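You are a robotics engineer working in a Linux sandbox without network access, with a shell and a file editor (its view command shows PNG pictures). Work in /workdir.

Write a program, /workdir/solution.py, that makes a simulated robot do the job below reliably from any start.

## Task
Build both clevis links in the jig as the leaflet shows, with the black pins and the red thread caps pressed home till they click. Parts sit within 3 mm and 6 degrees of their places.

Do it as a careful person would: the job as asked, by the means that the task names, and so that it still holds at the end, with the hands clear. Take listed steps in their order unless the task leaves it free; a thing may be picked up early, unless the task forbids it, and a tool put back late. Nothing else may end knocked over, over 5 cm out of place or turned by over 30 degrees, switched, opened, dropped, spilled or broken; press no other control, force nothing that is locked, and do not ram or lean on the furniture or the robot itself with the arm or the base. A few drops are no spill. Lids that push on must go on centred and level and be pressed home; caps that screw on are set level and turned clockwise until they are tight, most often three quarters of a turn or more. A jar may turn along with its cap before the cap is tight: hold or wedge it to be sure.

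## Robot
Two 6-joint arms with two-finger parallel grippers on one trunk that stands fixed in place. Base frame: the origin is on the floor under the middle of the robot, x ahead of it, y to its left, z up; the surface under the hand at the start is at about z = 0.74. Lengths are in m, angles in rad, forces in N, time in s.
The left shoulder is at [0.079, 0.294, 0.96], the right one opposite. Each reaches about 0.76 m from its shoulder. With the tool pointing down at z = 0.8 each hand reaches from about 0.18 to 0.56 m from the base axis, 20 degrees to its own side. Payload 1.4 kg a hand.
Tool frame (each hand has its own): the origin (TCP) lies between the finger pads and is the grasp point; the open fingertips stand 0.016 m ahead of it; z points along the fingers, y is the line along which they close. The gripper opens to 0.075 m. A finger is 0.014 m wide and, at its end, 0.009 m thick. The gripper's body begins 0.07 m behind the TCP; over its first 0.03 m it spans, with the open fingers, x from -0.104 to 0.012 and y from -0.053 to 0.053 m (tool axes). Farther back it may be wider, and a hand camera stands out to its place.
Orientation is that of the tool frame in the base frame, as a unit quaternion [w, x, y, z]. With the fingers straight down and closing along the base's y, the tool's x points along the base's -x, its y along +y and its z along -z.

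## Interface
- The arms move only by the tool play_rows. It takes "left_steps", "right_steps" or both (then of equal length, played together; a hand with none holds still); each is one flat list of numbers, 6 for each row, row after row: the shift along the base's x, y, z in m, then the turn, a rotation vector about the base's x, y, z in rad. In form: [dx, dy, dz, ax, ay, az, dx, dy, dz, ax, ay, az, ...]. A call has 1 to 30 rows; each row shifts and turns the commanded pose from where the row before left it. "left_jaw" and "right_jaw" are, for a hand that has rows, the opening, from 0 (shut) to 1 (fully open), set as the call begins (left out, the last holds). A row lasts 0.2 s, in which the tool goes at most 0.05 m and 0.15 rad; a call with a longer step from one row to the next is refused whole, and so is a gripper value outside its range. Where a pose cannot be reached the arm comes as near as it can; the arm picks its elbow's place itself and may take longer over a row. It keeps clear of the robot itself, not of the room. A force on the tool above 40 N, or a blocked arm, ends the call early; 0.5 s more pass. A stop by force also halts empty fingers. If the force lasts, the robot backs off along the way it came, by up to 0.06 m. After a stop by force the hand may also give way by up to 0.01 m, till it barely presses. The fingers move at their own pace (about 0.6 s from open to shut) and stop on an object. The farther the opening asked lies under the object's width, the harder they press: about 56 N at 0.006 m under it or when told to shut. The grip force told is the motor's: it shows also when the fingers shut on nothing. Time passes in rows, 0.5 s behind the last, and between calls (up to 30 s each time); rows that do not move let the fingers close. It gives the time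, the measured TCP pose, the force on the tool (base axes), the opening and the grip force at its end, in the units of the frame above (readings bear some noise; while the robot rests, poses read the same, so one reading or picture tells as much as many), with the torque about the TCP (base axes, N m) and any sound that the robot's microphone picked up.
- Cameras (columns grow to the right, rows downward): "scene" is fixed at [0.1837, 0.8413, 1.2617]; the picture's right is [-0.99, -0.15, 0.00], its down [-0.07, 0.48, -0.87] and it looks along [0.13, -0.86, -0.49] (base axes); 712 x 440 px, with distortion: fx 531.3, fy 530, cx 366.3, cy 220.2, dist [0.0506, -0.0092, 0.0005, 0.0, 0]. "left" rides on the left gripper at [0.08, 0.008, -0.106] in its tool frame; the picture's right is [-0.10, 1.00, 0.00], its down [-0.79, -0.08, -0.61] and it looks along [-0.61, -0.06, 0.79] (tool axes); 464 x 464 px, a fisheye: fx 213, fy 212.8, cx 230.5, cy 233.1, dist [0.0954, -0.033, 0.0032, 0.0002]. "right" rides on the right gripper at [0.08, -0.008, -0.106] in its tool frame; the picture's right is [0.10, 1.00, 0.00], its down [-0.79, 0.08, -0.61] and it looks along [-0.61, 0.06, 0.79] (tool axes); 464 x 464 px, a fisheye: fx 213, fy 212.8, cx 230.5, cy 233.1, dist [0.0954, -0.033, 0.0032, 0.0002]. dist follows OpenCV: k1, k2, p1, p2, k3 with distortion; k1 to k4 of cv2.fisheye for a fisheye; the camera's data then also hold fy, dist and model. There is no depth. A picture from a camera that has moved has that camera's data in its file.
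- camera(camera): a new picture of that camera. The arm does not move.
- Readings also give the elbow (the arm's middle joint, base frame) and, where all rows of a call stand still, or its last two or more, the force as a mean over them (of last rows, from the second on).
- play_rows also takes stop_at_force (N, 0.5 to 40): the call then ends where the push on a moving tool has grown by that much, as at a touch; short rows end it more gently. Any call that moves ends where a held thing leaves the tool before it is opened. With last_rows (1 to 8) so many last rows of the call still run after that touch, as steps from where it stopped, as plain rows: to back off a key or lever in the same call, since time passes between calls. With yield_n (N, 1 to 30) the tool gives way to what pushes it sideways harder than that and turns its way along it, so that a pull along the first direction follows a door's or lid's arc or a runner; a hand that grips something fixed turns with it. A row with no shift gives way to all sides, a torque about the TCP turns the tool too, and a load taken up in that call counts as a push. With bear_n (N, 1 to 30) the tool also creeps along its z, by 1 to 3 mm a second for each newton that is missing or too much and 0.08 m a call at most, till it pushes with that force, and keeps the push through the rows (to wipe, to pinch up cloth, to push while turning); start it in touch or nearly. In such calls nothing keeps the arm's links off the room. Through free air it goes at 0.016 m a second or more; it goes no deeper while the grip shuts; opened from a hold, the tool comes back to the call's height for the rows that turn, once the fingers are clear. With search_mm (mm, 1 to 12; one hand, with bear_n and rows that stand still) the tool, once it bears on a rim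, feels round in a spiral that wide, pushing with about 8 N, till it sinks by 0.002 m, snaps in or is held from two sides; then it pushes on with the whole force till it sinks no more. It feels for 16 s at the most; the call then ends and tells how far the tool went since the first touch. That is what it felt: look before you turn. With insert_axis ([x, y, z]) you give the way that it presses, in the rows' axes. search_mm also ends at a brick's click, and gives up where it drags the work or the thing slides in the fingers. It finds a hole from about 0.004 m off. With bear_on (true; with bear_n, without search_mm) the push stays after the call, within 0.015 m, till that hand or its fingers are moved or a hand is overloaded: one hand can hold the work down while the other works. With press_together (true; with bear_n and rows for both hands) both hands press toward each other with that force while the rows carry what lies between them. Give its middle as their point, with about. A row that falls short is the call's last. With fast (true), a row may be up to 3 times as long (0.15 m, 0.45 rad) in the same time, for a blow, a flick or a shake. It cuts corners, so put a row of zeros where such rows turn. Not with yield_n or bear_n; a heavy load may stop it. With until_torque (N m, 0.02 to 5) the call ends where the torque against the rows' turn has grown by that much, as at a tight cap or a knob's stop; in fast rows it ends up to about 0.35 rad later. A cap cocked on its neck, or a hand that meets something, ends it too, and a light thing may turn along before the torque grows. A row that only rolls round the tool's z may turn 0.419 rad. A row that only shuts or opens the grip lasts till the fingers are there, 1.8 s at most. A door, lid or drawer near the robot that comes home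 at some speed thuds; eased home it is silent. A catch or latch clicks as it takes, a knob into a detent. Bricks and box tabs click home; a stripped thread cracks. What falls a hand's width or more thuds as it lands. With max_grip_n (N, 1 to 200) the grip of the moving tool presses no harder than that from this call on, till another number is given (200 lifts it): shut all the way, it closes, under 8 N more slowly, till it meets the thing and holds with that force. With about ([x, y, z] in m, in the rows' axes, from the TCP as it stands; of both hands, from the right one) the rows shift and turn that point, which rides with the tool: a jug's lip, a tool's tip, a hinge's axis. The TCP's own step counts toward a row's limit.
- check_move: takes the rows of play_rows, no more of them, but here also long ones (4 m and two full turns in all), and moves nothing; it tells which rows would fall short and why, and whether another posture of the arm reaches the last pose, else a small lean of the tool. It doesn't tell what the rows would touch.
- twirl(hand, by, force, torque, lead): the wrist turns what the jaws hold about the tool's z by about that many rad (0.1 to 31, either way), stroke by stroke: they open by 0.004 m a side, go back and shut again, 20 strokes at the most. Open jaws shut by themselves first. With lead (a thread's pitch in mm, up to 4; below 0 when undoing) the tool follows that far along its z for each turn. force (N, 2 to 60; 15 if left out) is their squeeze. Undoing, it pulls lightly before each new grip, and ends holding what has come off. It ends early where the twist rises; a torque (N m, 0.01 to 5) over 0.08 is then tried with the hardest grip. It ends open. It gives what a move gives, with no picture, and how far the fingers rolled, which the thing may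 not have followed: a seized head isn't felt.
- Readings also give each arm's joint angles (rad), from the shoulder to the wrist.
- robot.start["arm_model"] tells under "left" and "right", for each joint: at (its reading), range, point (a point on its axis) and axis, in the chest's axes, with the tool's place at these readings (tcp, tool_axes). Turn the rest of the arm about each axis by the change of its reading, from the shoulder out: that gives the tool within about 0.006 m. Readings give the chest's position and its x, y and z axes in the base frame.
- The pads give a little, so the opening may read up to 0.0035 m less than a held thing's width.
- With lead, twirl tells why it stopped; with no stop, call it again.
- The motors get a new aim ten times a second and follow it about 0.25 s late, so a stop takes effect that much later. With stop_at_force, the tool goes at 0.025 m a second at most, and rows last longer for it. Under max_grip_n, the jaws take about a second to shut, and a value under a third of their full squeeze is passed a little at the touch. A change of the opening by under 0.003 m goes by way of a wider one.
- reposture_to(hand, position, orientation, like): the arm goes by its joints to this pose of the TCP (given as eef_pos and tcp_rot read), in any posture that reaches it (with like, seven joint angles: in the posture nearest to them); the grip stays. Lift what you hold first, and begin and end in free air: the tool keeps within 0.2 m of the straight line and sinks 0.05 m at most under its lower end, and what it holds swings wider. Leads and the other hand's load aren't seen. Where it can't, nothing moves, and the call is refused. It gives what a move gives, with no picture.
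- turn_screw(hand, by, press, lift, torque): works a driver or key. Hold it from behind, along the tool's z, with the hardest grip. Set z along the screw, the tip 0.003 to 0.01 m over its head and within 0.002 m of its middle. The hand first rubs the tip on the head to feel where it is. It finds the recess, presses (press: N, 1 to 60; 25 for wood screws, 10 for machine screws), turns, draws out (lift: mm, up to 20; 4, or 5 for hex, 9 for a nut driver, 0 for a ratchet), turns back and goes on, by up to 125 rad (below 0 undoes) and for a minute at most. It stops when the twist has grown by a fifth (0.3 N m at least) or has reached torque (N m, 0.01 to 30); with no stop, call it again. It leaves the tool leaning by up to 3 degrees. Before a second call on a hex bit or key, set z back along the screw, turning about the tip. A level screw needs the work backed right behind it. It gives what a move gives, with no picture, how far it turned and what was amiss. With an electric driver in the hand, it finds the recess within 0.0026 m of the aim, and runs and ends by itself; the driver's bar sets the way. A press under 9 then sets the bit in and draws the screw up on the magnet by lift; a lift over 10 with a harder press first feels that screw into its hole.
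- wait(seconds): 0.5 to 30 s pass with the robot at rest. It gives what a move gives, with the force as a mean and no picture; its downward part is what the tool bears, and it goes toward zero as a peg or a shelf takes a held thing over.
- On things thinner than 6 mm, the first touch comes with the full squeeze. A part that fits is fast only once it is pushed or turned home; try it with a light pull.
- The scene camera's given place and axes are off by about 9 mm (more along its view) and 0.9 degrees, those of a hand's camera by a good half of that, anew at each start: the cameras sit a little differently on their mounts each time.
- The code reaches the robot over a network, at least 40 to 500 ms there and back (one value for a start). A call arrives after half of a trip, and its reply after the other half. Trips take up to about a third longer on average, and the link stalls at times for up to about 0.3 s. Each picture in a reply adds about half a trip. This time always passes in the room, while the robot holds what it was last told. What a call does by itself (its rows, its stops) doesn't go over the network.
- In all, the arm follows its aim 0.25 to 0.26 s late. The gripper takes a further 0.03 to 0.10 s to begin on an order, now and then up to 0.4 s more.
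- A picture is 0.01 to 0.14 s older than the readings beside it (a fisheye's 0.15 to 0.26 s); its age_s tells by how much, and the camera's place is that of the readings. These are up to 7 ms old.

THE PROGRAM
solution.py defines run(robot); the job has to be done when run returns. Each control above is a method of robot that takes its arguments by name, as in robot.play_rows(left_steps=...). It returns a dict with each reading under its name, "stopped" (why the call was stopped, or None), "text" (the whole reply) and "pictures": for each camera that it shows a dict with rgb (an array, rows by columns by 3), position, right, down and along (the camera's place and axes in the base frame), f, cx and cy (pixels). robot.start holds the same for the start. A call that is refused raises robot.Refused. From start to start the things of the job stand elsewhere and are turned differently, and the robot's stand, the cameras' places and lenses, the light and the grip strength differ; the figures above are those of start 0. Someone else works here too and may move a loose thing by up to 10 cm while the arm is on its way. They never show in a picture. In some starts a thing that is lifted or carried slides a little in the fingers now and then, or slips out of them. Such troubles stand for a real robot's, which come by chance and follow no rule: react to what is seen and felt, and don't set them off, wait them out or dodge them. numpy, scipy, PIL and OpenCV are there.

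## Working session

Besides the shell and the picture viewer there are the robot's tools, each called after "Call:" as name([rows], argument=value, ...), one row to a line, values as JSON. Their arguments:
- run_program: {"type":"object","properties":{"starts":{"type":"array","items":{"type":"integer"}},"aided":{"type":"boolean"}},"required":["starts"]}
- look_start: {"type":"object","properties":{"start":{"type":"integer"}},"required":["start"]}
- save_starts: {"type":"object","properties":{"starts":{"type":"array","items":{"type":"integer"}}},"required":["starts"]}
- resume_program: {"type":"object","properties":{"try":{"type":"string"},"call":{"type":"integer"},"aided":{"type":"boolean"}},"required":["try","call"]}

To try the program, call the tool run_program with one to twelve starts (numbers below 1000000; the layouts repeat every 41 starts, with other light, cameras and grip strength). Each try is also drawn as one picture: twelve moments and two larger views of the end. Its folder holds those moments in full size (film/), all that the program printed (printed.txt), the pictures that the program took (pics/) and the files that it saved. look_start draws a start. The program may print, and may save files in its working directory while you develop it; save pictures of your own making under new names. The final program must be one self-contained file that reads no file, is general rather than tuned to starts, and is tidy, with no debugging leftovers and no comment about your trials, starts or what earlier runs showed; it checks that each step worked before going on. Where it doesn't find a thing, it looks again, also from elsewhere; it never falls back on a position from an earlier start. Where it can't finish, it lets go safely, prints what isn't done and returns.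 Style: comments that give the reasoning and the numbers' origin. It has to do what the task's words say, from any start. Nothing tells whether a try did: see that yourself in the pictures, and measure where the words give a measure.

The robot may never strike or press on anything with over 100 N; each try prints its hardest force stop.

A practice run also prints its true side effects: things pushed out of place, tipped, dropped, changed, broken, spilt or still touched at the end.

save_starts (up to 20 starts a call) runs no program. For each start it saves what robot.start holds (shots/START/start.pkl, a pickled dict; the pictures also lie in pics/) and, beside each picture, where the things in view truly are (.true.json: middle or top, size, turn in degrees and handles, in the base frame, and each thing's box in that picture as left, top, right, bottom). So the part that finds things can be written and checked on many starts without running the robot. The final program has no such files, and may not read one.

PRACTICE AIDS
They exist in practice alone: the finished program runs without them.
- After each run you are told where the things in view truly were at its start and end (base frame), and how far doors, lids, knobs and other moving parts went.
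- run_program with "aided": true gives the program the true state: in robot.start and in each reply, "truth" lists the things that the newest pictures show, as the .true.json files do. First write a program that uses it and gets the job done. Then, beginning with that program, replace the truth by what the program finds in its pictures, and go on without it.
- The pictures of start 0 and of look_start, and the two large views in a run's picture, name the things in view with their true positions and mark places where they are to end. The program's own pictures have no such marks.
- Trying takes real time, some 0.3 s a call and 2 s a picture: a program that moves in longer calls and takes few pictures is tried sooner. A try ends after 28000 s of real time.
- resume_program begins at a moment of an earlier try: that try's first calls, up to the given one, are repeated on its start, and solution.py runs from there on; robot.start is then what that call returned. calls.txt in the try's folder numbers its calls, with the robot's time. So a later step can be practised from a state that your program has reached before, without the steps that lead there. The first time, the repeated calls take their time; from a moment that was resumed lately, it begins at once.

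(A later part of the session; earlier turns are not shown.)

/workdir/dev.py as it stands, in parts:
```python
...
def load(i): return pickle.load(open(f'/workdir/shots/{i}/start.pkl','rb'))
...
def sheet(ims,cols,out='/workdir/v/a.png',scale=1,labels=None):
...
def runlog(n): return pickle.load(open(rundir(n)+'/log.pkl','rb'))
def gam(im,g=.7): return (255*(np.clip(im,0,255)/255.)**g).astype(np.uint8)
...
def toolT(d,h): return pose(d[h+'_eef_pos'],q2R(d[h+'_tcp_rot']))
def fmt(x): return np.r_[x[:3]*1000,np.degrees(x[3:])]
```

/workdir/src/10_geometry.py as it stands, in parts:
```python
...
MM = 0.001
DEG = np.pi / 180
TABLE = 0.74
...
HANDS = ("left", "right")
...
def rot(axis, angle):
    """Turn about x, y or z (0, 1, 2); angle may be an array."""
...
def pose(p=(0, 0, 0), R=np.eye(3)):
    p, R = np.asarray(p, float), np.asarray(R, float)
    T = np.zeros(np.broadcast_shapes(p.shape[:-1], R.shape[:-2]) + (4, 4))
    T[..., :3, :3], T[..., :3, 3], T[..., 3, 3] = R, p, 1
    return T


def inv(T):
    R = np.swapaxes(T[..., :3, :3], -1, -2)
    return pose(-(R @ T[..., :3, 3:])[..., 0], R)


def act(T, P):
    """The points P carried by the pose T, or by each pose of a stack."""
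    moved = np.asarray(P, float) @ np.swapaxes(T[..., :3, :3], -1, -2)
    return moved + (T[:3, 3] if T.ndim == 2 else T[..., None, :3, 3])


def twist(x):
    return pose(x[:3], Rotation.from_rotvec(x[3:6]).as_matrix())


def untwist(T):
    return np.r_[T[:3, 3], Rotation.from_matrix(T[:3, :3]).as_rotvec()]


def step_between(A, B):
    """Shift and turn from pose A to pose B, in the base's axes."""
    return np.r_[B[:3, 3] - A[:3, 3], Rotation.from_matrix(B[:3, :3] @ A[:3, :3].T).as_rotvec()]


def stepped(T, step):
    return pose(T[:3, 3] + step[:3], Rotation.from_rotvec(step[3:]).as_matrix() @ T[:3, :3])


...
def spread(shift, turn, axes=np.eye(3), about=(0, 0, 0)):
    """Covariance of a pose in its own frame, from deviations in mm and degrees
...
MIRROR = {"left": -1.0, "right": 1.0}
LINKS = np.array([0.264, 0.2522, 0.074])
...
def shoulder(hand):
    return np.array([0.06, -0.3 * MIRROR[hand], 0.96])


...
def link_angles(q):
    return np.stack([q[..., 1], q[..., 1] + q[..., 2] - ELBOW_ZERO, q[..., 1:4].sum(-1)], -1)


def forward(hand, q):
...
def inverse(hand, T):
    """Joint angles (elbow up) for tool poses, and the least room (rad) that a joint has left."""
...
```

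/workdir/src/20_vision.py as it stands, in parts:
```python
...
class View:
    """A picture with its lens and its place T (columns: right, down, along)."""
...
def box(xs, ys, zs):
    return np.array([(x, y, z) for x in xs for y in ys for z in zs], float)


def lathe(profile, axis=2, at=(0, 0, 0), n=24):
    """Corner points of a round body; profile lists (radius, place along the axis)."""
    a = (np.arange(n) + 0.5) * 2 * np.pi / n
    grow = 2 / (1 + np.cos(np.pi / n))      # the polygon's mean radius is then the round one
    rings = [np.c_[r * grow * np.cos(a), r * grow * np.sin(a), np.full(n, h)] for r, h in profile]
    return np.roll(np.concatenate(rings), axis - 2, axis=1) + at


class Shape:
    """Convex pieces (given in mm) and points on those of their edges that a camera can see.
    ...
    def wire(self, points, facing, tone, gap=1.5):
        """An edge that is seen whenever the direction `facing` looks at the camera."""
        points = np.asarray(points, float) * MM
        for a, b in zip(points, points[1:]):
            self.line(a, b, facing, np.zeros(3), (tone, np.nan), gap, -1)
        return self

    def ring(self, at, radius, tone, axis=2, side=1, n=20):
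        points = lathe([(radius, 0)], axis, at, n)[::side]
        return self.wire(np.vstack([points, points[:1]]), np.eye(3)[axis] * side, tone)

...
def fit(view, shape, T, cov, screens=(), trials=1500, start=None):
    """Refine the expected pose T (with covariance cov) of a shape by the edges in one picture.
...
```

Call:
run_program(starts=[1,2], aided=true)

```text
start 1: the program ran to its end; ended at 467 s after 200 calls; force stops 0; side effects: none; picture: runs/009_start1/film.png
truly, at the start (base frame, m): blue link bar middle [0.475, 0.024, 0.745], turned -85.0 degrees; bronze bush middle [0.612, -0.25, 0.745], turned -166.0 degrees; steel clevis fork middle [0.299, 0.286, 0.752], turned 72.0 degrees; bronze bush middle [0.525, -0.101, 0.745], turned -157.0 degrees; steel clevis fork middle [0.356, 0.288, 0.752], turned 93.0 degrees; green link bar middle [0.579, 0.103, 0.745], turned -93.0 degrees; bronze bush middle [0.618, -0.351, 0.745], turned -81.0 degrees; steel clevis fork middle [0.344, 0.196, 0.752], turned 72.0 degrees; bronze bush middle [0.359, -0.189, 0.745], turned 129.0 degrees; steel clevis fork middle [0.451, 0.301, 0.752], turned 66.0 degrees; black lock pin middle [0.563, -0.037, 0.761], turned -90.0 degrees; red thread cap middle [0.484, -0.228, 0.754], turned -83.0 degrees; black lock pin middle [0.482, 0.136, 0.761], turned 117.0 degrees; red thread cap middle [0.49, -0.268, 0.754], turned -83.0 degrees; black lock pin middle [0.609, -0.112, 0.761], turned -37.0 degrees; red thread cap middle [0.495, -0.308, 0.754], turned -83.0 degrees
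truly, at the end (base frame, m): blue link bar middle [0.475, 0.024, 0.745], turned -85.0 degrees; bronze bush middle [0.612, -0.25, 0.745], turned -166.0 degrees; steel clevis fork middle [0.299, 0.286, 0.752], turned 72.0 degrees; bronze bush middle [0.525, -0.101, 0.745], turned -157.0 degrees; steel clevis fork middle [0.356, 0.288, 0.752], turned 93.0 degrees; green link bar middle [0.579, 0.103, 0.745], turned -93.0 degrees; bronze bush middle [0.618, -0.351, 0.745], turned -81.0 degrees; steel clevis fork middle [0.344, 0.196, 0.752], turned 72.0 degrees; bronze bush middle [0.359, -0.189, 0.745], turned 129.0 degrees; steel clevis fork middle [0.451, 0.301, 0.752], turned 66.0 degrees; black lock pin middle [0.563, -0.037, 0.761], turned -90.0 degrees; red thread cap middle [0.484, -0.228, 0.754], turned -83.0 degrees; black lock pin middle [0.482, 0.136, 0.761], turned 117.0 degrees; red thread cap middle [0.49, -0.268, 0.754], turned -83.0 degrees; black lock pin middle [0.609, -0.112, 0.761], turned -37.0 degrees; red thread cap middle [0.495, -0.308, 0.754], turned -83.0 degrees
shake6 [-0.39  0.12 -0.32  0.12  0.05  0.01] [0.33 0.49 0.53 0.1  0.08 0.09] [ 0.9  0.9 -0.1  1.1  1.3  0.8] [1.3 1.7 3.2 3.  1.9 1.9]
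shake2x [-0.49  0.17 -0.73  0.21  0.02  0.07] [0.54 0.45 0.57 0.13 0.08 0.12] [1.5 1.8 0.3 0.5 3.1 2.1] [0.9 1.3 3.6 3.6 1.9 2.1]
shake12 [-0.23  0.26 -0.73  0.13  0.03  0.12] [0.29 0.38 0.51 0.1  0.07 0.12] [ 0.4  1.7  0.5 -0.4  1.9  2.1] [0.9 1.2 1.8 2.1 2.  2.2]
plain [ 0.89 -0.87  2.56 -0.17 -0.22 -0.03] [0.64 0.62 0.82 0.1  0.13 0.07] [ 0.3 -4.9 -3.6  3.7 -0.  -0.1] [1.3 2.5 2.9 2.7 0.7 0.5]
ff [-0.29  0.12  0.14 -0.04 -0.07  0.02] [0.59 0.72 0.46 0.18 0.2  0.08] [ 0.3 -2.3  3.2 -2.3  0.4  0.6] [1.7 3.5 6.5 7.2 1.4 0.8]
fast [ 0.78 -0.96  2.87 -0.21 -0.3  -0.02] [0.76 0.65 0.47 0.08 0.07 0.08] [ 0.8 -6.8 -1.9  2.3  0.5  0.3] [1.3 2.5 4.2 2.5 1.3 1.2]
dith1 [ 0.26 -0.28  1.36 -0.13 -0.14 -0.08] [0.66 0.76 0.96 0.15 0.14 0.12] [ 0.1 -4.1  0.6  0.2 -0.5 -1.2] [2.  2.2 6.1 5.9 2.8 2.1]
dith1.5 [ 0.46 -0.07  1.31 -0.15 -0.09  0.01] [0.83 0.48 0.84 0.07 0.18 0.18] [-1.1 -3.5 -0.1  0.9 -1.2 -0.7] [1.6 2.8 3.4 2.5 2.3 2.9]
0 [ 2.   3.2  4.7  6.8  9.8 14.9 11.4  5.8  3.1 -1.1 -1.3 -4.9]
1 [ 5.9  7.   9.8 10.3 11.6 14.8 15.5 12.5 10.4 10.1  7.3  7.5]
2 [ -1.8   5.6   4.2   8.8  12.6  15.2   7.7   5.8  -6.6  -8.7 -15.4  -8.1]
3 [ 3.4 14.1 12.2 12.7 25.  24.2 26.7 20.  10.8 10.8  5.9  4.9]
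4 [ 1.4  0.3  6.9  7.   6.6 11.3 11.7  4.5  4.4 -2.  -1.9 -1.9]
5 [ 2.1 10.3  9.9  9.9 16.3 22.3 20.4 13.  13.   6.5  2.9 -2.2]

start 2: the program ran to its end; ended at 411 s after 200 calls; force stops 0; side effects: none; picture: runs/009_start2/film.png
truly, at the start (base frame, m): blue link bar middle [0.528, 0.045, 0.745], turned -174.0 degrees; bronze bush middle [0.292, -0.278, 0.745], turned -74.0 degrees; steel clevis fork middle [0.283, 0.37, 0.752], turned 127.0 degrees; bronze bush middle [0.379, -0.148, 0.745], turned -114.0 degrees; steel clevis fork middle [0.364, 0.351, 0.752], turned 110.0 degrees; green link bar middle [0.515, 0.199, 0.745], turned 14.0 degrees; bronze bush middle [0.548, -0.296, 0.745], turned -159.0 degrees; steel clevis fork middle [0.462, 0.282, 0.752], turned 106.0 degrees; bronze bush middle [0.408, -0.238, 0.745], turned -17.0 degrees; steel clevis fork middle [0.57, 0.33, 0.752], turned 69.0 degrees; black lock pin middle [0.421, -0.012, 0.761], turned -46.0 degrees; red thread cap middle [0.487, -0.08, 0.754], turned -90.0 degrees; black lock pin middle [0.346, -0.276, 0.761], turned -128.0 degrees; red thread cap middle [0.487, -0.12, 0.754], turned -90.0 degrees; black lock pin middle [0.386, 0.039, 0.761], turned -38.0 degrees; red thread cap middle [0.487, -0.16, 0.754], turned -90.0 degrees
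truly, at the end (base frame, m): blue link bar middle [0.528, 0.045, 0.745], turned -174.0 degrees; bronze bush middle [0.292, -0.278, 0.745], turned -74.0 degrees; steel clevis fork middle [0.283, 0.37, 0.752], turned 127.0 degrees; bronze bush middle [0.379, -0.148, 0.745], turned -114.0 degrees; steel clevis fork middle [0.364, 0.351, 0.752], turned 110.0 degrees; green link bar middle [0.515, 0.199, 0.745], turned 14.0 degrees; bronze bush middle [0.548, -0.296, 0.745], turned -159.0 degrees; steel clevis fork middle [0.462, 0.282, 0.752], turned 106.0 degrees; bronze bush middle [0.408, -0.238, 0.745], turned -17.0 degrees; steel clevis fork middle [0.57, 0.33, 0.752], turned 69.0 degrees; black lock pin middle [0.421, -0.012, 0.761], turned -46.0 degrees; red thread cap middle [0.487, -0.08, 0.754], turned -90.0 degrees; black lock pin middle [0.346, -0.276, 0.761], turned -128.0 degrees; red thread cap middle [0.487, -0.12, 0.754], turned -90.0 degrees; black lock pin middle [0.386, 0.039, 0.761], turned -38.0 degrees; red thread cap middle [0.487, -0.16, 0.754], turned -90.0 degrees
shake6 [-0.29  0.14 -0.16  0.13  0.09 -0.02] [0.52 0.38 0.63 0.08 0.09 0.1 ] [ 0.5  1.4 -1.6  2.8  0.7 -0. ] [1.  1.7 2.9 2.  2.1 2. ]
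shake2x [-0.37  0.41 -0.48  0.14  0.07  0.03] [0.63 0.4  0.8  0.13 0.11 0.11] [0.3 1.1 0.4 1.  1.3 0.6] [1.4 1.7 2.4 2.5 2.4 2.4]
shake12 [-0.19  0.34 -0.36  0.09  0.16  0.05] [0.48 0.64 0.79 0.07 0.08 0.13] [-0.6  2.  -1.7  2.9 -0.4  0.4] [1.4 2.1 3.1 2.5 1.8 2.4]
plain [ 1.07 -0.76  2.5  -0.24 -0.27 -0.01] [0.66 0.66 0.71 0.07 0.12 0.11] [-0.3 -5.7 -1.9  1.3 -0.5 -0.5] [1.9 2.3 2.9 2.8 1.3 1.5]
ff [-0.07  0.28 -0.07 -0.   -0.    0.02] [0.57 0.57 0.98 0.1  0.2  0.09] [-0.5 -0.6  1.4 -0.8 -0.1 -0.2] [1.  3.3 4.3 4.6 1.8 1.1]
fast [ 1.01 -0.42  2.58 -0.23 -0.34  0.06] [0.93 0.46 1.03 0.09 0.11 0.08] [-0.5 -7.3  0.4 -0.3  0.6  0.4] [1.3 2.8 3.7 2.1 0.6 1.3]
dith1 [ 0.06 -0.19  0.61 -0.09 -0.08 -0.06] [0.78 0.59 0.9  0.13 0.12 0.16] [ 0.2 -2.3  1.  -0.8 -0.4 -0.7] [2.9 2.1 4.2 5.5 2.1 2.2]
dith1.5 [ 0.33 -0.29  0.38 -0.07 -0.06 -0.03] [0.94 0.94 1.02 0.21 0.24 0.16] [-0.1 -0.6 -0.8 -0.2 -0.4 -0.5] [2.1 2.8 3.6 5.8 2.1 3.6]
0 [-1.5  0.3  4.3  7.8  9.6 13.9 10.1  6.8  2.3 -2.5 -5.5 -8.1]
1 [ 6.6  8.7  8.3 13.5 16.5 19.1 18.6 19.3 16.7  9.5  8.2  7.8]
2 [ -4.5   7.6   8.6   9.   12.6  10.4   7.1  -1.9  -0.9  -6.7 -14.1 -11. ]
3 [10.9  9.1 15.5 19.4 19.9 23.8 23.6 20.  20.6  9.2  9.7 10. ]
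4 [-2.9 -1.7  4.9  2.7  3.8 10.3 10.7 -1.8 -1.8 -1.5 -6.1 -4.5]
5 [ 1.2  9.   8.6 13.2 13.2 19.2 16.5 12.   5.9  5.7 -1.7 -1.7]
```

```bash
cd /workdir && cat runs/009_*/printed.txt runs/010_*/printed.txt; ls -la --time-style=full-iso runs/009_* runs/010_* | grep -E 'printed|solution'
```

```text
shake6 [-0.39  0.12 -0.32  0.12  0.05  0.01] [0.33 0.49 0.53 0.1  0.08 0.09] [ 0.9  0.9 -0.1  1.1  1.3  0.8] [1.3 1.7 3.2 3.  1.9 1.9]
shake2x [-0.49  0.17 -0.73  0.21  0.02  0.07] [0.54 0.45 0.57 0.13 0.08 0.12] [1.5 1.8 0.3 0.5 3.1 2.1] [0.9 1.3 3.6 3.6 1.9 2.1]
shake12 [-0.23  0.26 -0.73  0.13  0.03  0.12] [0.29 0.38 0.51 0.1  0.07 0.12] [ 0.4  1.7  0.5 -0.4  1.9  2.1] [0.9 1.2 1.8 2.1 2.  2.2]
plain [ 0.89 -0.87  2.56 -0.17 -0.22 -0.03] [0.64 0.62 0.82 0.1  0.13 0.07] [ 0.3 -4.9 -3.6  3.7 -0.  -0.1] [1.3 2.5 2.9 2.7 0.7 0.5]
ff [-0.29  0.12  0.14 -0.04 -0.07  0.02] [0.59 0.72 0.46 0.18 0.2  0.08] [ 0.3 -2.3  3.2 -2.3  0.4  0.6] [1.7 3.5 6.5 7.2 1.4 0.8]
fast [ 0.78 -0.96  2.87 -0.21 -0.3  -0.02] [0.76 0.65 0.47 0.08 0.07 0.08] [ 0.8 -6.8 -1.9  2.3  0.5  0.3] [1.3 2.5 4.2 2.5 1.3 1.2]
dith1 [ 0.26 -0.28  1.36 -0.13 -0.14 -0.08] [0.66 0.76 0.96 0.15 0.14 0.12] [ 0.1 -4.1  0.6  0.2 -0.5 -1.2] [2.  2.2 6.1 5.9 2.8 2.1]
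dith1.5 [ 0.46 -0.07  1.31 -0.15 -0.09  0.01] [0.83 0.48 0.84 0.07 0.18 0.18] [-1.1 -3.5 -0.1  0.9 -1.2 -0.7] [1.6 2.8 3.4 2.5 2.3 2.9]
0 [ 2.   3.2  4.7  6.8  9.8 14.9 11.4  5.8  3.1 -1.1 -1.3 -4.9]
1 [ 5.9  7.   9.8 10.3 11.6 14.8 15.5 12.5 10.4 10.1  7.3  7.5]
2 [ -1.8   5.6   4.2   8.8  12.6  15.2   7.7   5.8  -6.6  -8.7 -15.4  -8.1]
3 [ 3.4 14.1 12.2 12.7 25.  24.2 26.7 20.  10.8 10.8  5.9  4.9]
4 [ 1.4  0.3  6.9  7.   6.6 11.3 11.7  4.5  4.4 -2.  -1.9 -1.9]
5 [ 2.1 10.3  9.9  9.9 16.3 22.3 20.4 13.  13.   6.5  2.9 -2.2]
shake6 [-0.29  0.14 -0.16  0.13  0.09 -0.02] [0.52 0.38 0.63 0.08 0.09 0.1 ] [ 0.5  1.4 -1.6  2.8  0.7 -0. ] [1.  1.7 2.9 2.  2.1 2. ]
shake2x [-0.37  0.41 -0.48  0.14  0.07  0.03] [0.63 0.4  0.8  0.13 0.11 0.11] [0.3 1.1 0.4 1.  1.3 0.6] [1.4 1.7 2.4 2.5 2.4 2.4]
shake12 [-0.19  0.34 -0.36  0.09  0.16  0.05] [0.48 0.64 0.79 0.07 0.08 0.13] [-0.6  2.  -1.7  2.9 -0.4  0.4] [1.4 2.1 3.1 2.5 1.8 2.4]
plain [ 1.07 -0.76  2.5  -0.24 -0.27 -0.01] [0.66 0.66 0.71 0.07 0.12 0.11] [-0.3 -5.7 -1.9  1.3 -0.5 -0.5] [1.9 2.3 2.9 2.8 1.3 1.5]
ff [-0.07  0.28 -0.07 -0.   -0.    0.02] [0.57 0.57 0.98 0.1  0.2  0.09] [-0.5 -0.6  1.4 -0.8 -0.1 -0.2] [1.  3.3 4.3 4.6 1.8 1.1]
fast [ 1.01 -0.42  2.58 -0.23 -0.34  0.06] [0.93 0.46 1.03 0.09 0.11 0.08] [-0.5 -7.3  0.4 -0.3  0.6  0.4] [1.3 2.8 3.7 2.1 0.6 1.3]
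dith1 [ 0.06 -0.19  0.61 -0.09 -0.08 -0.06] [0.78 0.59 0.9  0.13 0.12 0.16] [ 0.2 -2.3  1.  -0.8 -0.4 -0.7] [2.9 2.1 4.2 5.5 2.1 2.2]
dith1.5 [ 0.33 -0.29  0.38 -0.07 -0.06 -0.03] [0.94 0.94 1.02 0.21 0.24 0.16] [-0.1 -0.6 -0.8 -0.2 -0.4 -0.5] [2.1 2.8 3.6 5.8 2.1 3.6]
0 [-1.5  0.3  4.3  7.8  9.6 13.9 10.1  6.8  2.3 -2.5 -5.5 -8.1]
1 [ 6.6  8.7  8.3 13.5 16.5 19.1 18.6 19.3 16.7  9.5  8.2  7.8]
2 [ -4.5   7.6   8.6   9.   12.6  10.4   7.1  -1.9  -0.9  -6.7 -14.1 -11. ]
3 [10.9  9.1 15.5 19.4 19.9 23.8 23.6 20.  20.6  9.2  9.7 10. ]
4 [-2.9 -1.7  4.9  2.7  3.8 10.3 10.7 -1.8 -1.8 -1.5 -6.1 -4.5]
5 [ 1.2  9.   8.6 13.2 13.2 19.2 16.5 12.   5.9  5.7 -1.7 -1.7]
-rw-r--r-- 1 agent agent    1465 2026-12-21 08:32:52.035755987 +0000 printed.txt
-rw-r--r-- 1 agent agent   21498 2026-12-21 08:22:49.330364720 +0000 solution.py
-rw-r--r-- 1 agent agent    1465 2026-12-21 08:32:28.751755987 +0000 printed.txt
-rw-r--r-- 1 agent agent   21498 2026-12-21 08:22:51.036912467 +0000 solution.pycat: 'runs/010_*/printed.txt': No such file or directory
ls: cannot access 'runs/010_*': No such file or directory
```

```bash
cd /workdir
cat > exp/t8.py <<'E'
exec(open('/workdir/dev.py').read())
def sproj(p,P):
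    R=np.array([p[k] for k in('right','down','along')]);Q=(np.array(P,float)-p['position'])@R.T
    K=np.array([[p['f'],0,p['cx']],[0,p['fy'],p['cy']],[0,0,1.]]);ok=Q[:,2]>.05
    return cv2.projectPoints(Q[ok],np.zeros(3),np.zeros(3),K,np.array(p['dist'],float))[0][:,0]
if __name__=='__main__':
  ims=[]
  for i in (0,2,3,7,11,13):
    p=load(i)['pictures']['scene'];im=gam(p['rgb'],.55).copy()
    t=np.linspace(0,1,60)[:,None]
    for z,c in((.893,(255,0,0)),(.853,(0,255,0))):
        C=np.array([(.15,-.42,z),(.15,.42,z),(-.1,.42,z),(-.1,-.42,z),(.15,-.42,z)])
        for a,b in zip(C,C[1:]):
            for u in sproj(p,a+(b-a)*t): cv2.circle(im,(int(u[0]),int(u[1])),1,c,-1)
    ims.append(im);print(p['position'])
  sheet(ims,3,scale=.9)
E
python3 exp/t8.py
```

```text
[0.18 0.84 1.26]
[-0.03  0.7   1.34]
[0.23 0.17 1.79]
[0.19 0.28 1.77]
[-0.05 -0.23  2.08]
[0.23 0.13 1.78]
```

View /workdir/v/a.png

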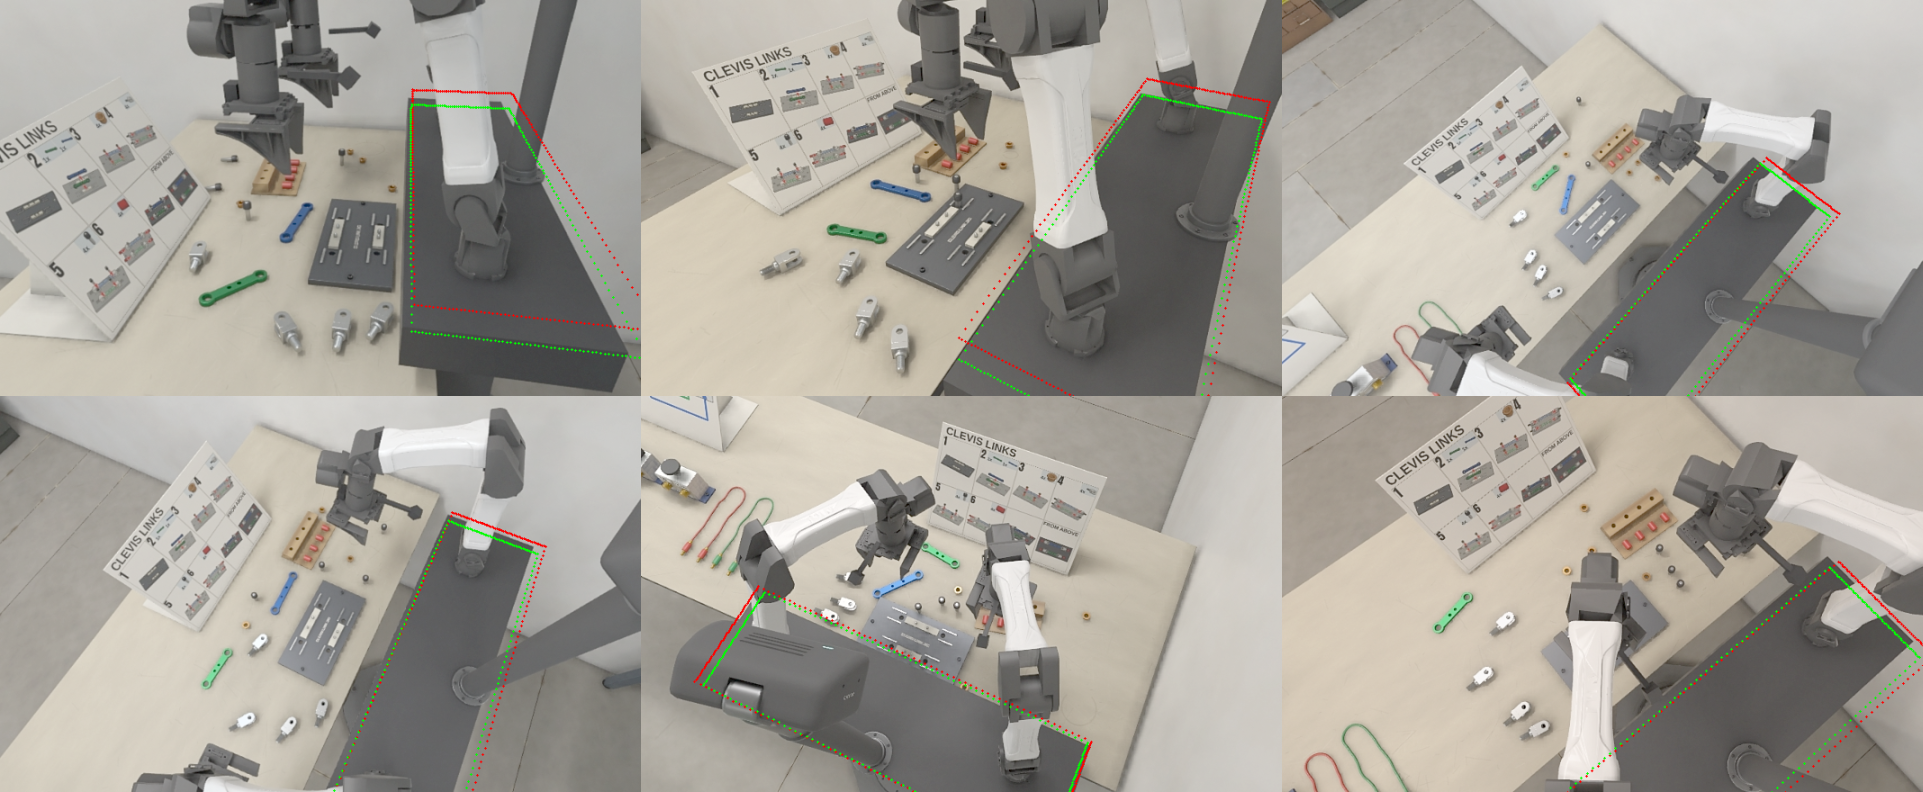

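```bash
cd /workdir && cat > exp/t9.py <<'E'
exec(open('/workdir/dev.py').read())
def jac(h,q):
    T=forward(h,q);return np.array([step_between(T,forward(h,q+e*1e-5))*1e5 for e in np.eye(6)]).T
L=runlog(6);X=[];Y=[]
for d in L:
    for h in HANDS:
      if d['tag']=='move_'+h and (h=='right' or d['time']<108 or 110<d['time']<119.5):
        p,R=d['cmd'][h];T=pose(p,R);q=np.delete(d[h+'_joint angles'],2);qc=inverse(h,T)[0]
        F=d.get(h+'_mean force',d[h+'_force']);tau=jac(h,q).T@np.r_[F,d[h+'_moment']]
        if np.abs(qc-q).max()<.04: X.append(qc-q);Y.append(tau)
        if 108<d['time']<120:print(((qc-q)*1000).round(),tau,F,d[h+'_moment'])
X=np.array(X);Y=np.array(Y)
for j in range(6): print(j,np.polyfit(X[:,j],Y[:,j],1),np.corrcoef(X[:,j],Y[:,j])[0,1].round(2),X[:,j].std()*1000,Y[:,j].std())
E
python3 exp/t9.py; grep -n -i -A1 'down\|touch' runs/006_start1/printed.txt | cut -c1-220 | head -24
```

```text
[-1. -0. -1. -2.  0.  1.] [ 0.   -0.16 -0.29 -0.13  0.04 -0.01] [0.67, 0.27, 0.18] [0.02, 0.05, 0.0]
[-1. -0. -1. -2.  0.  1.] [ 0.06 -0.1  -0.19 -0.09 -0.05 -0.  ] [0.52, 0.02, 0.09] [-0.03, 0.02, 0.0]
[-1.  5.  0. -6.  0.  1.] [ 0.45 -0.5  -0.53 -0.16 -0.21 -0.02] [1.3, -0.8, 1.1] [-0.03, 0.01, -0.06]
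[ -1.   8.   1. -13.   0.   1.] [ 0.05 -0.92 -0.42  0.12  0.01  0.02] [0.0, -0.2, 3.1] [0.0, -0.02, 0.01]
[ -1.  14.   2. -19.   0.   1.] [ 0.14 -0.96 -0.18  0.35 -0.    0.01] [-0.7, -0.7, 3.8] [0.02, -0.02, -0.02]
[ -1.  19.   3. -24.   0.   2.] [ 0.19 -1.54 -0.53  0.39 -0.04  0.04] [-0.3, -0.8, 5.7] [-0.03, 0.02, 0.01]
[ -1.  25.   4. -30.   0.   1.] [-0.07 -2.07 -1.01  0.27  0.15 -0.03] [0.0, 0.3, 7.0] [0.0, 0.01, -0.02]
[ -0.  30.   5. -36.   0.   2.] [ 0.12 -1.89 -0.49  0.6   0.03  0.02] [-1.0, -0.8, 7.3] [-0.02, 0.01, -0.01]
0 [-18.79   0.05] -0.25 2.4283917522537695 0.18201765805309983
1 [-30.27   0.04] -0.46 7.606869378621543 0.5043689961385449
2 [-24.32   0.03] -0.26 7.640551081900146 0.7241501058820425
3 [0.45 0.1 ] 0.01 9.051056006041295 0.4965322262636371
4 [ 5.34 -0.01] 0.19 3.1898043675677767 0.08819330822531371
5 [-0.68  0.  ] -0.03 2.575395549349231 0.05338256027605021
32:touch t 108.9 p [350.8 421.2 756.6] err [0. 0. 0.] rot [0. 0. 0.] F [4.0, 0.9, -1.6] w 0.0
33-0 t 110.9 p [350.8 420.7 756.3] err [ 0.  -0.5 -0.3] rot [-0.11 -0.   -0.11] F [0.9, -0.2, -0.2] w 0.0
--
35:down t 113.4 p [350.9 420.7 756.2] err [ 0.1 -0.5  1.6] rot [-0.11 -0.   -0.11] F [1.3, -0.8, 1.1] w 0.0
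36:down t 114.5 p [350.7 420.8 755.9] err [-0.1 -0.4  3.3] rot [ 0.    0.   -0.11] F [0.0, -0.2, 3.1] w 0.0
37:down t 115.6 p [350.7 420.8 755.8] err [-0.1 -0.4  5.2] rot [ 0.    0.   -0.11] F [-0.7, -0.7, 3.8] w 0.0
38:down t 116.7 p [350.7 420.8 755.7] err [-0.1 -0.4  7.1] rot [ 0.    0.   -0.11] F [-0.3, -0.8, 5.7] w 0.0
39:down t 117.7 p [350.8 420.6 755.5] err [ 0.  -0.6  8.9] rot [ 0.    0.   -0.11] F [0.0, 0.3, 7.0] w 0.0
40:down t 118.8 p [350.8 420.9 755.4] err [ 0.  -0.3 10.8] rot [ 0.    0.   -0.11] F [-1.0, -0.8, 7.3] w 0.0
41-up t 120.1 p [348.6 420.1 771.3] err [-2.2 -1.1 -3.3] rot [-0.23  0.46  0.  ] F [1.4, 0.6, -2.4] w 0.0
```

```bash
cd /workdir
cat > src/30_models.py <<'E'


# ---------------------------------------------------------------- the gripper and the jig
# All sizes are in mm and were measured from hand camera pictures.

def camera_mount(hand):
    """The camera's place in the tool frame, as the robot's data give it."""
    m = MIRROR[hand]
    axes = np.array([[0, 1, 0], [-0.7918, 0, -0.6108], [-0.6108, 0, 0.7918]]).T
    return pose((0.08, -0.008 * m, -0.106), rot(2, -5.7 * DEG * m) @ axes)


def finger_outlines(opening):
    """The edges of both fingers that the hand's own camera sees against the table."""
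    rim = np.array([(5.7, 21.3, -44), (5.5, 15.7, -30), (6.8, 8.2, -15), (5.4, 6.0, -2), (6, 2.7, 15.5),
                    (6, 0.6, 16), (5.5, 0, 16), (-4, 0, 16), (-5.4, 0, 15), (-16.5, 0.2, 5),
                    (-29.4, 0.9, -10), (-42.7, 1.9, -25)]) + (0, opening / MM / 2, 0)
    shape = Shape()
    for side in (1, -1):
        shape.wire((rim * (1, side, 1))[::side], (0.6, 0, -0.8), -1)
    return shape


def gripper(opening):
    """The fingers and the body as solids, for what they hide from the camera."""
    tip = np.vstack([box((-5, 6), (0, 2.7), (16,)), box((-33, 6.5), (0, 8.4), (-15,))])
    base = np.vstack([box((-33, 6.5), (0, 8.4), (-15,)), box((-60, 6), (0,), (-40,)), box((-60, 6), (24,), (-48,)),
                      box((-70, 12), (-20, 24), (-62,))])
    shape = Shape().piece(box((-104, 12), (-55, 55), (-100, -58)))
    for side in (1, -1):
        for piece in (tip, base):
            shape.piece((piece + (0, opening / MM / 2, 0)) * (1, side, 1))
    return shape


# The jig's frame lies in the middle of the plate's top, x toward the long nest.
PLATE = np.array([70.2, 138.2, 10.0])
NESTS = {"blue": (40, 60, 16), "green": (-40, 48, 9)}       # x of the nest, y of its holes and of its pegs
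SADDLE = 6.5


def jig_shape():
    shape = Shape().piece(box((-PLATE[0], PLATE[0]), (-PLATE[1], PLATE[1]), (-11.1, 0)), outline=-1, gap=5)
    for x, hole, peg in NESTS.values():
        shape.piece(box((x - 8.9, x + 8.9), (13.5 - hole, hole - 13.5), (0, SADDLE)), top=1, gap=3)
        for end in (1, -1):
            shape.piece(lathe([(3.7, SADDLE), (3.7, 12.7), (1.6, 15.8)], at=(x, end * peg, 0), n=8))
            shape.ring((x, end * hole, 0), 6.1, 0, n=10)
            for side in (1, -1):
                shape.piece(box((x + side * 12.9, x + side * 16.3), (end * (hole - 7.7), end * (hole + 33.7)),
                                (0, 3.9)), top=1, gap=3)
    return shape


JIG = jig_shape()
E
cat > src/40_arm.py <<'E'


# ---------------------------------------------------------------- where the hands truly are

def gravity_torques(hand, q):
    """What the arm's own weight (links of about 1.3, 1.0, 0.45, 0.4 and 0.7 kg) puts on each joint."""
    out = np.sin(link_angles(q)) * LINKS
    hand_mass = rot(2, -MIRROR[hand] * q[0]) @ (act(forward(hand, q), (-0.04, 0, -0.1)) - shoulder(hand))
    pitch = 0.4 * out[2] + 0.7 * (hand_mass[0] - 0.02 - out[0] - out[1])
    elbow = pitch + 2.05 * out[1]
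    return 9.81 * np.array([0, elbow + 3.2 * out[0], elbow, pitch, 0.7 * MIRROR[hand] * hand_mass[1], 0])


class Calibration:
    """A Kalman filter over what makes the readings differ from the truth, fed by sightings of the jig.

    For each arm it holds six joint offsets, the joints' give under the arm's weight, their play,
    and the camera's seat on the hand; then the jig's x, y, z and turn."""

    GIVE = np.array([0, 0.0006, 0.0015, 0.003, 0.003, 0])       # rad per N m
    PLAY = np.array([0, 0, 0, 0.003, 0.003, 0])                 # rad, to the side that the weight pulls

    def __init__(self):
        arm = np.r_[np.full(6, 0.025), self.GIVE * 0.6, self.PLAY * 0.4, np.full(6, 0.01)]
        self.x = np.tile(np.r_[np.zeros(6), self.GIVE, self.PLAY, np.zeros(6)], 3)[:52]
        self.x[48:] = 0.33, 0, TABLE + PLATE[2] * MM, 0
        self.cov = np.diag(np.r_[arm, arm, 0.05, 0.05, 0.001, 0.2] ** 2)
        self.seat = {hand: camera_mount(hand) for hand in HANDS}

    @staticmethod
    def own(hand):
        return slice(0, 24) if hand == "left" else slice(24, 48)

    def jig(self, x=None):
        x = self.x if x is None else x
        return pose(x[48:51], rot(2, x[51]))

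    def mount(self, hand, x=None):
        return self.seat[hand] @ twist((self.x if x is None else x)[self.own(hand)][18:])

    def tool(self, hand, q, x=None):
        offset, give, play, _ = (self.x if x is None else x)[self.own(hand)].reshape(4, 6)
        torque = gravity_torques(hand, q)
        return forward(hand, q + offset + give * torque + play * np.tanh(torque / 0.1))

    def camera(self, hand, q, x=None):
        return self.tool(hand, q, x) @ self.mount(hand, x)

    def set_seat(self, hand, seat, cov):
        self.seat[hand] = seat
        part = slice(self.own(hand).stop - 6, self.own(hand).stop)
        self.cov[part, part] = cov

    def expect(self, hand, q):
        """The jig's pose in the camera's frame, how it changes with the state, and its scatter."""
        def seen(x):
            return inv(self.camera(hand, q, x)) @ self.jig(x)

        T = seen(self.x)
        J = np.zeros((6, 52))
        for i in np.r_[self.own(hand), 48:52]:
            if self.cov[i, i] > 0:
                J[:, i] = untwist(inv(T) @ seen(self.x + 1e-5 * np.eye(52)[i])) * 1e5
        # What no parameter explains is about 0.7 mm and 0.15 degrees at the fingers.
        return T, J, spread(0.7, 0.15, about=inv(self.mount(hand) @ T)[:3, 3])

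    def update(self, hand, q, seen, cov):
        before = self.x
        for _ in range(2):
            T, J, scatter = self.expect(hand, q)
            gain = self.cov @ J.T @ np.linalg.inv(J @ self.cov @ J.T + cov + scatter)
            self.x = before + gain @ (untwist(inv(T) @ seen) + J @ (self.x - before))
        self.cov = self.cov - gain @ J @ self.cov


# ---------------------------------------------------------------- moving an arm

FULL_OPENING = 0.075
# A joint only moves once its command leads it by about so much (rad): friction over stiffness.
DEAD_BAND = np.array([4, 7, 8, 8, 5, 4]) * 1e-3
STIFFNESS = np.array([80, 80, 80, 10, 10, 10.0])        # N m per rad, from the forces read under a known lead


class Trouble(Exception):
    """A step did not go as it should."""


class Arm:
    """One arm. Poses given to it and told by it are true ones, in the frame that the jig is known in."""

    def __init__(self, robot, hand, calibration):
        self.robot, self.hand, self.calibration = robot, hand, calibration
        self.note(robot.start)
        self.aim = self.read                # the commanded pose, kept in step with the robot's
        self.droop = np.zeros(6)            # how far the joints come to rest from their command
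        self.fix = np.eye(4)                # what the last sight of the jig added to the calibration
        self.jaw = self.width
        self.sounds = ""

    def note(self, reply):
        w, x, y, z = reply[self.hand + "_tcp_rot"]
        self.read = pose(reply[self.hand + "_eef_pos"], Rotation.from_quat([x, y, z, w]).as_matrix())
        self.q = inverse(self.hand, self.read)[0]
        self.width = reply[self.hand + "_gripper_width"]
        self.force = np.array(reply.get(self.hand + "_mean force", reply[self.hand + "_force"]))

    def pose(self):
        return self.fix @ self.calibration.tool(self.hand, self.q)

    def joints(self, T):
        """The joint readings at which the tool truly is at T."""
        q = wanted = inverse(self.hand, inv(self.fix) @ T)[0]
        for _ in range(2):
            q = q + wanted - inverse(self.hand, self.calibration.tool(self.hand, q))[0]
        return q

    def play(self, commands, jaw=None, **how):
        """Send one row for each commanded pose, or more where a step is too long for one."""
        rows, aim = [], self.aim
        for T in commands:
            step = step_between(aim, T)
            count = int(max(np.linalg.norm(step[:3]) / 0.048, np.linalg.norm(step[3:]) / 0.145)) + 1
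            for left in range(count, 0, -1):
                # The robot keeps four decimals of a row, so the aim is tracked with just those.
                rows.append((step_between(aim, T) / left).round(4))
                aim = stepped(aim, rows[-1])
        if jaw is not None:
            self.jaw = float(np.clip(jaw, 0, FULL_OPENING))
            how[self.hand + "_jaw"] = self.jaw / FULL_OPENING
        for i in range(0, len(rows), 30):
            reply = self.robot.play_rows(**{self.hand + "_steps": np.ravel(rows[i:i + 30]).tolist()}, **how)
            self.note(reply)
            self.sounds += " ".join(line for line in reply["text"].split("\n") if "sound" in line)
            if reply["stopped"] or any(word in reply["text"] for word in ("out of reach", "would meet")):
                self.aim = self.read
                raise Trouble(f"the {self.hand} arm was stopped: {reply['stopped'] or reply['text']}")
        self.aim = aim
        return reply

    def command(self, q):
        return forward(self.hand, q + self.droop)

    def follow(self, path, jaw=None, free=True):
        """Go through these joint readings, leading each joint by its friction; free: nothing is touched."""
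        path = np.vstack([self.q, path])
        lead, commands = np.zeros(6), []
        for a, b in zip(path, path[1:]):
            lead = np.clip(0.6 * DEAD_BAND * (b - a) / 0.003 + lead, -0.6 * DEAD_BAND, 0.6 * DEAD_BAND)
            commands.append(self.command(b + lead))
        self.play(commands, jaw)
        if free:
            self.droop += 0.25 * np.clip(path[-1] - self.q, -0.02, 0.02)

    def straight(self, A, B, step):
        """Joint readings along the straight line from pose A to pose B."""
        move = step_between(A, B)
        count = int(max(np.linalg.norm(move[:3]) / step, np.linalg.norm(move[3:]) / 0.14)) + 1
        return [self.joints(stepped(A, move * (i + 1) / count)) for i in range(count)]

    def line(self, *poses, step=0.03, jaw=None, free=True):
        poses = (self.pose(),) + poses
        self.follow([q for A, B in zip(poses, poses[1:]) for q in self.straight(A, B, step)], jaw, free)

    def swing(self, A, B):
        """Joint readings from pose A to pose B by way of the joints, so that the wrist never winds up.
        The tool stays as high as on the straight line, and its camera ahead of the robot's platform."""
        a, b = self.joints(A), self.joints(B)
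        t = np.linspace(0, 1, 121)[:, None]
        poses = forward(self.hand, a + (b - a) * t)
        poses[:, 2, 3] = np.maximum(poses[:, 2, 3], np.linspace(poses[0, 2, 3], poses[-1, 2, 3], len(t)))
        q = inverse(self.hand, poses)[0]
        steps = np.array([step_between(P, Q) for P, Q in zip(poses, poses[1:])])
        cost = np.r_[0, np.maximum(np.linalg.norm(steps[:, :3], axis=1) / 0.044,
                                   np.linalg.norm(steps[:, 3:], axis=1) / 0.135).cumsum()]
        marks = np.linspace(0, cost[-1], int(cost[-1]) + 2)[1:]
        return list(np.array([np.interp(marks, cost, joint) for joint in q.T]).T)

    def look(self):
        """A picture, with the camera's pose as the calibration has it."""
        view = View(self.robot.camera(camera=self.hand)["pictures"][self.hand])
        view.hand, view.q, view.width = self.hand, self.q, self.width
        view.T = self.fix @ self.calibration.camera(self.hand, self.q)
        return view
E
cat > exp/t10.py <<'E'
exec(open('/workdir/dev.py').read())
L=runlog(6);D=[d for d in L if 'pic' in d and 'jig' in d['tag']]
for src in ('read','cam'):
    C=Calibration();C.x[48:]=.339,-.006,.75,-.02
    for h in HANDS:
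        s=load(1);v=View(s['pictures'][h]);v.T=camera_mount(h)
        f=fit(v,finger_outlines(s[h+'_gripper_width']),np.eye(4),spread((4,4,9),.5,v.T[:3,:3],v.T[:3,3]),trials=3000)
        seat=inv(f.T)@v.T
        C.set_seat(h,seat,spread(.3,.6,about=inv(seat)[:3,3]))
    obs=[]
    for d in D:
        h=d['cam'];v=View(d['pic']);q=inverse(h,toolT(d,h) if src=='read' else v.T@inv(camera_mount(h)))[0]
        t=time.time();T,J,sc=C.expect(h,q);v.T=np.eye(4);cov=J@C.cov@J.T+sc*2
        if not obs: cov=spread(8,2)
        f=fit(v,JIG,T,cov,[(gripper(.075),inv(C.mount(h)),.002)],trials=3000)
        C.update(h,q,f.T,f.cov);obs.append((h,q,f))
        if src=='read':print(h[0],fmt(untwist(inv(T)@f.T)),round(f.match,2),round(f.length),fmt(np.sqrt(np.diag(f.cov))),round(time.time()-t,2))
    R=np.array([fmt(step_between(C.tool(h,q),C.jig()@inv(f.T)@inv(C.mount(h)))) for h,q,f in obs]);print(src,np.sqrt((R**2).mean(0)),C.x[48:]*1000)
E
python3 exp/t10.py
```

```text
l [ 2.09  9.24 -5.46  1.46  0.14  0.06] 0.91 1488 [0.07 0.1  0.2  0.09 0.13 0.04] 0.3
l [-0.22  0.79  0.1  -0.02  0.2   0.16] 0.93 2024 [0.02 0.06 0.08 0.05 0.08 0.02] 0.21
l [-2.19 -0.58  0.64  0.04 -0.01 -0.22] 0.97 1715 [0.03 0.06 0.07 0.04 0.09 0.02] 0.3
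l [ 0.37 -1.34  1.68 -0.27  0.02  0.2 ] 0.98 1767 [0.06 0.06 0.07 0.04 0.05 0.03] 0.21
l [1.15 1.35 0.03 0.01 0.1  0.36] 0.99 1644 [0.03 0.04 0.06 0.03 0.05 0.03] 0.19
l [-0.58 -1.18  1.12 -0.14  0.37 -0.06] 0.89 1830 [0.04 0.05 0.06 0.03 0.05 0.03] 0.21
l [ 0.3  -1.63  1.67 -0.37  0.18 -0.27] 0.97 1418 [0.03 0.05 0.09 0.07 0.09 0.03] 0.19
l [-0.45 -0.    0.07 -0.01  0.35  0.11] 0.96 1031 [0.05 0.08 0.08 0.04 0.09 0.04] 0.17
l [ 0.24 -1.22  1.53 -0.04  0.1  -0.  ] 0.94 1654 [0.02 0.05 0.04 0.03 0.06 0.02] 0.18
l [ 1.11 -0.74  1.43 -0.16  0.3  -0.2 ] 0.98 1888 [0.03 0.06 0.09 0.05 0.07 0.02] 0.21
l [-0.54  0.41 -1.14 -0.02  0.06 -0.08] 0.99 1141 [0.05 0.08 0.14 0.09 0.12 0.04] 0.36
l [ 1.21  1.13 -0.65 -0.1  -0.22  0.07] 0.92 1885 [0.03 0.05 0.09 0.05 0.08 0.03] 0.25
l [ 0.73  0.23  0.09 -0.15  0.04  0.22] 0.95 1800 [0.07 0.06 0.09 0.04 0.05 0.03] 0.19
l [ 0.01  0.99 -1.62  0.2   0.05  0.02] 0.89 1573 [0.06 0.08 0.15 0.07 0.1  0.04] 0.2
r [ 3.68 18.06 -4.02  2.21 -0.5   0.42] 0.86 1626 [0.05 0.09 0.16 0.1  0.14 0.04] 0.2
r [ 0.93 -0.05  0.01 -0.08  0.28 -0.22] 0.89 2047 [0.02 0.06 0.07 0.04 0.08 0.02] 0.22
r [-1.58  2.18  1.19  0.11 -0.07  0.19] 0.93 1830 [0.03 0.05 0.07 0.05 0.08 0.02] 0.23
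r [-1.56  1.03  1.52  0.13 -0.27  0.02] 0.95 1506 [0.03 0.06 0.08 0.07 0.11 0.03] 0.26
r [-0.79 -0.43  1.08 -0.21  0.31 -0.33] 0.93 1437 [0.02 0.05 0.05 0.04 0.07 0.02] 0.2
r [-0.19  0.17  0.38  0.04 -0.16  0.1 ] 0.99 1849 [0.03 0.06 0.09 0.05 0.08 0.02] 0.18
r [ 1.   -0.57 -0.26  0.12  0.21 -0.41] 0.9 1776 [0.06 0.06 0.09 0.04 0.06 0.03] 0.23
r [ 0.25 -0.9  -0.83  0.06  0.11 -0.11] 0.89 1882 [0.04 0.06 0.09 0.05 0.08 0.03] 0.2
read [0.63 0.64 0.87 0.1  0.12 0.18] [337.59  -5.73 750.3  -20.76]
cam [0.64 0.73 0.79 0.1  0.1  0.17] [338.4   -5.79 750.29 -20.87]
```

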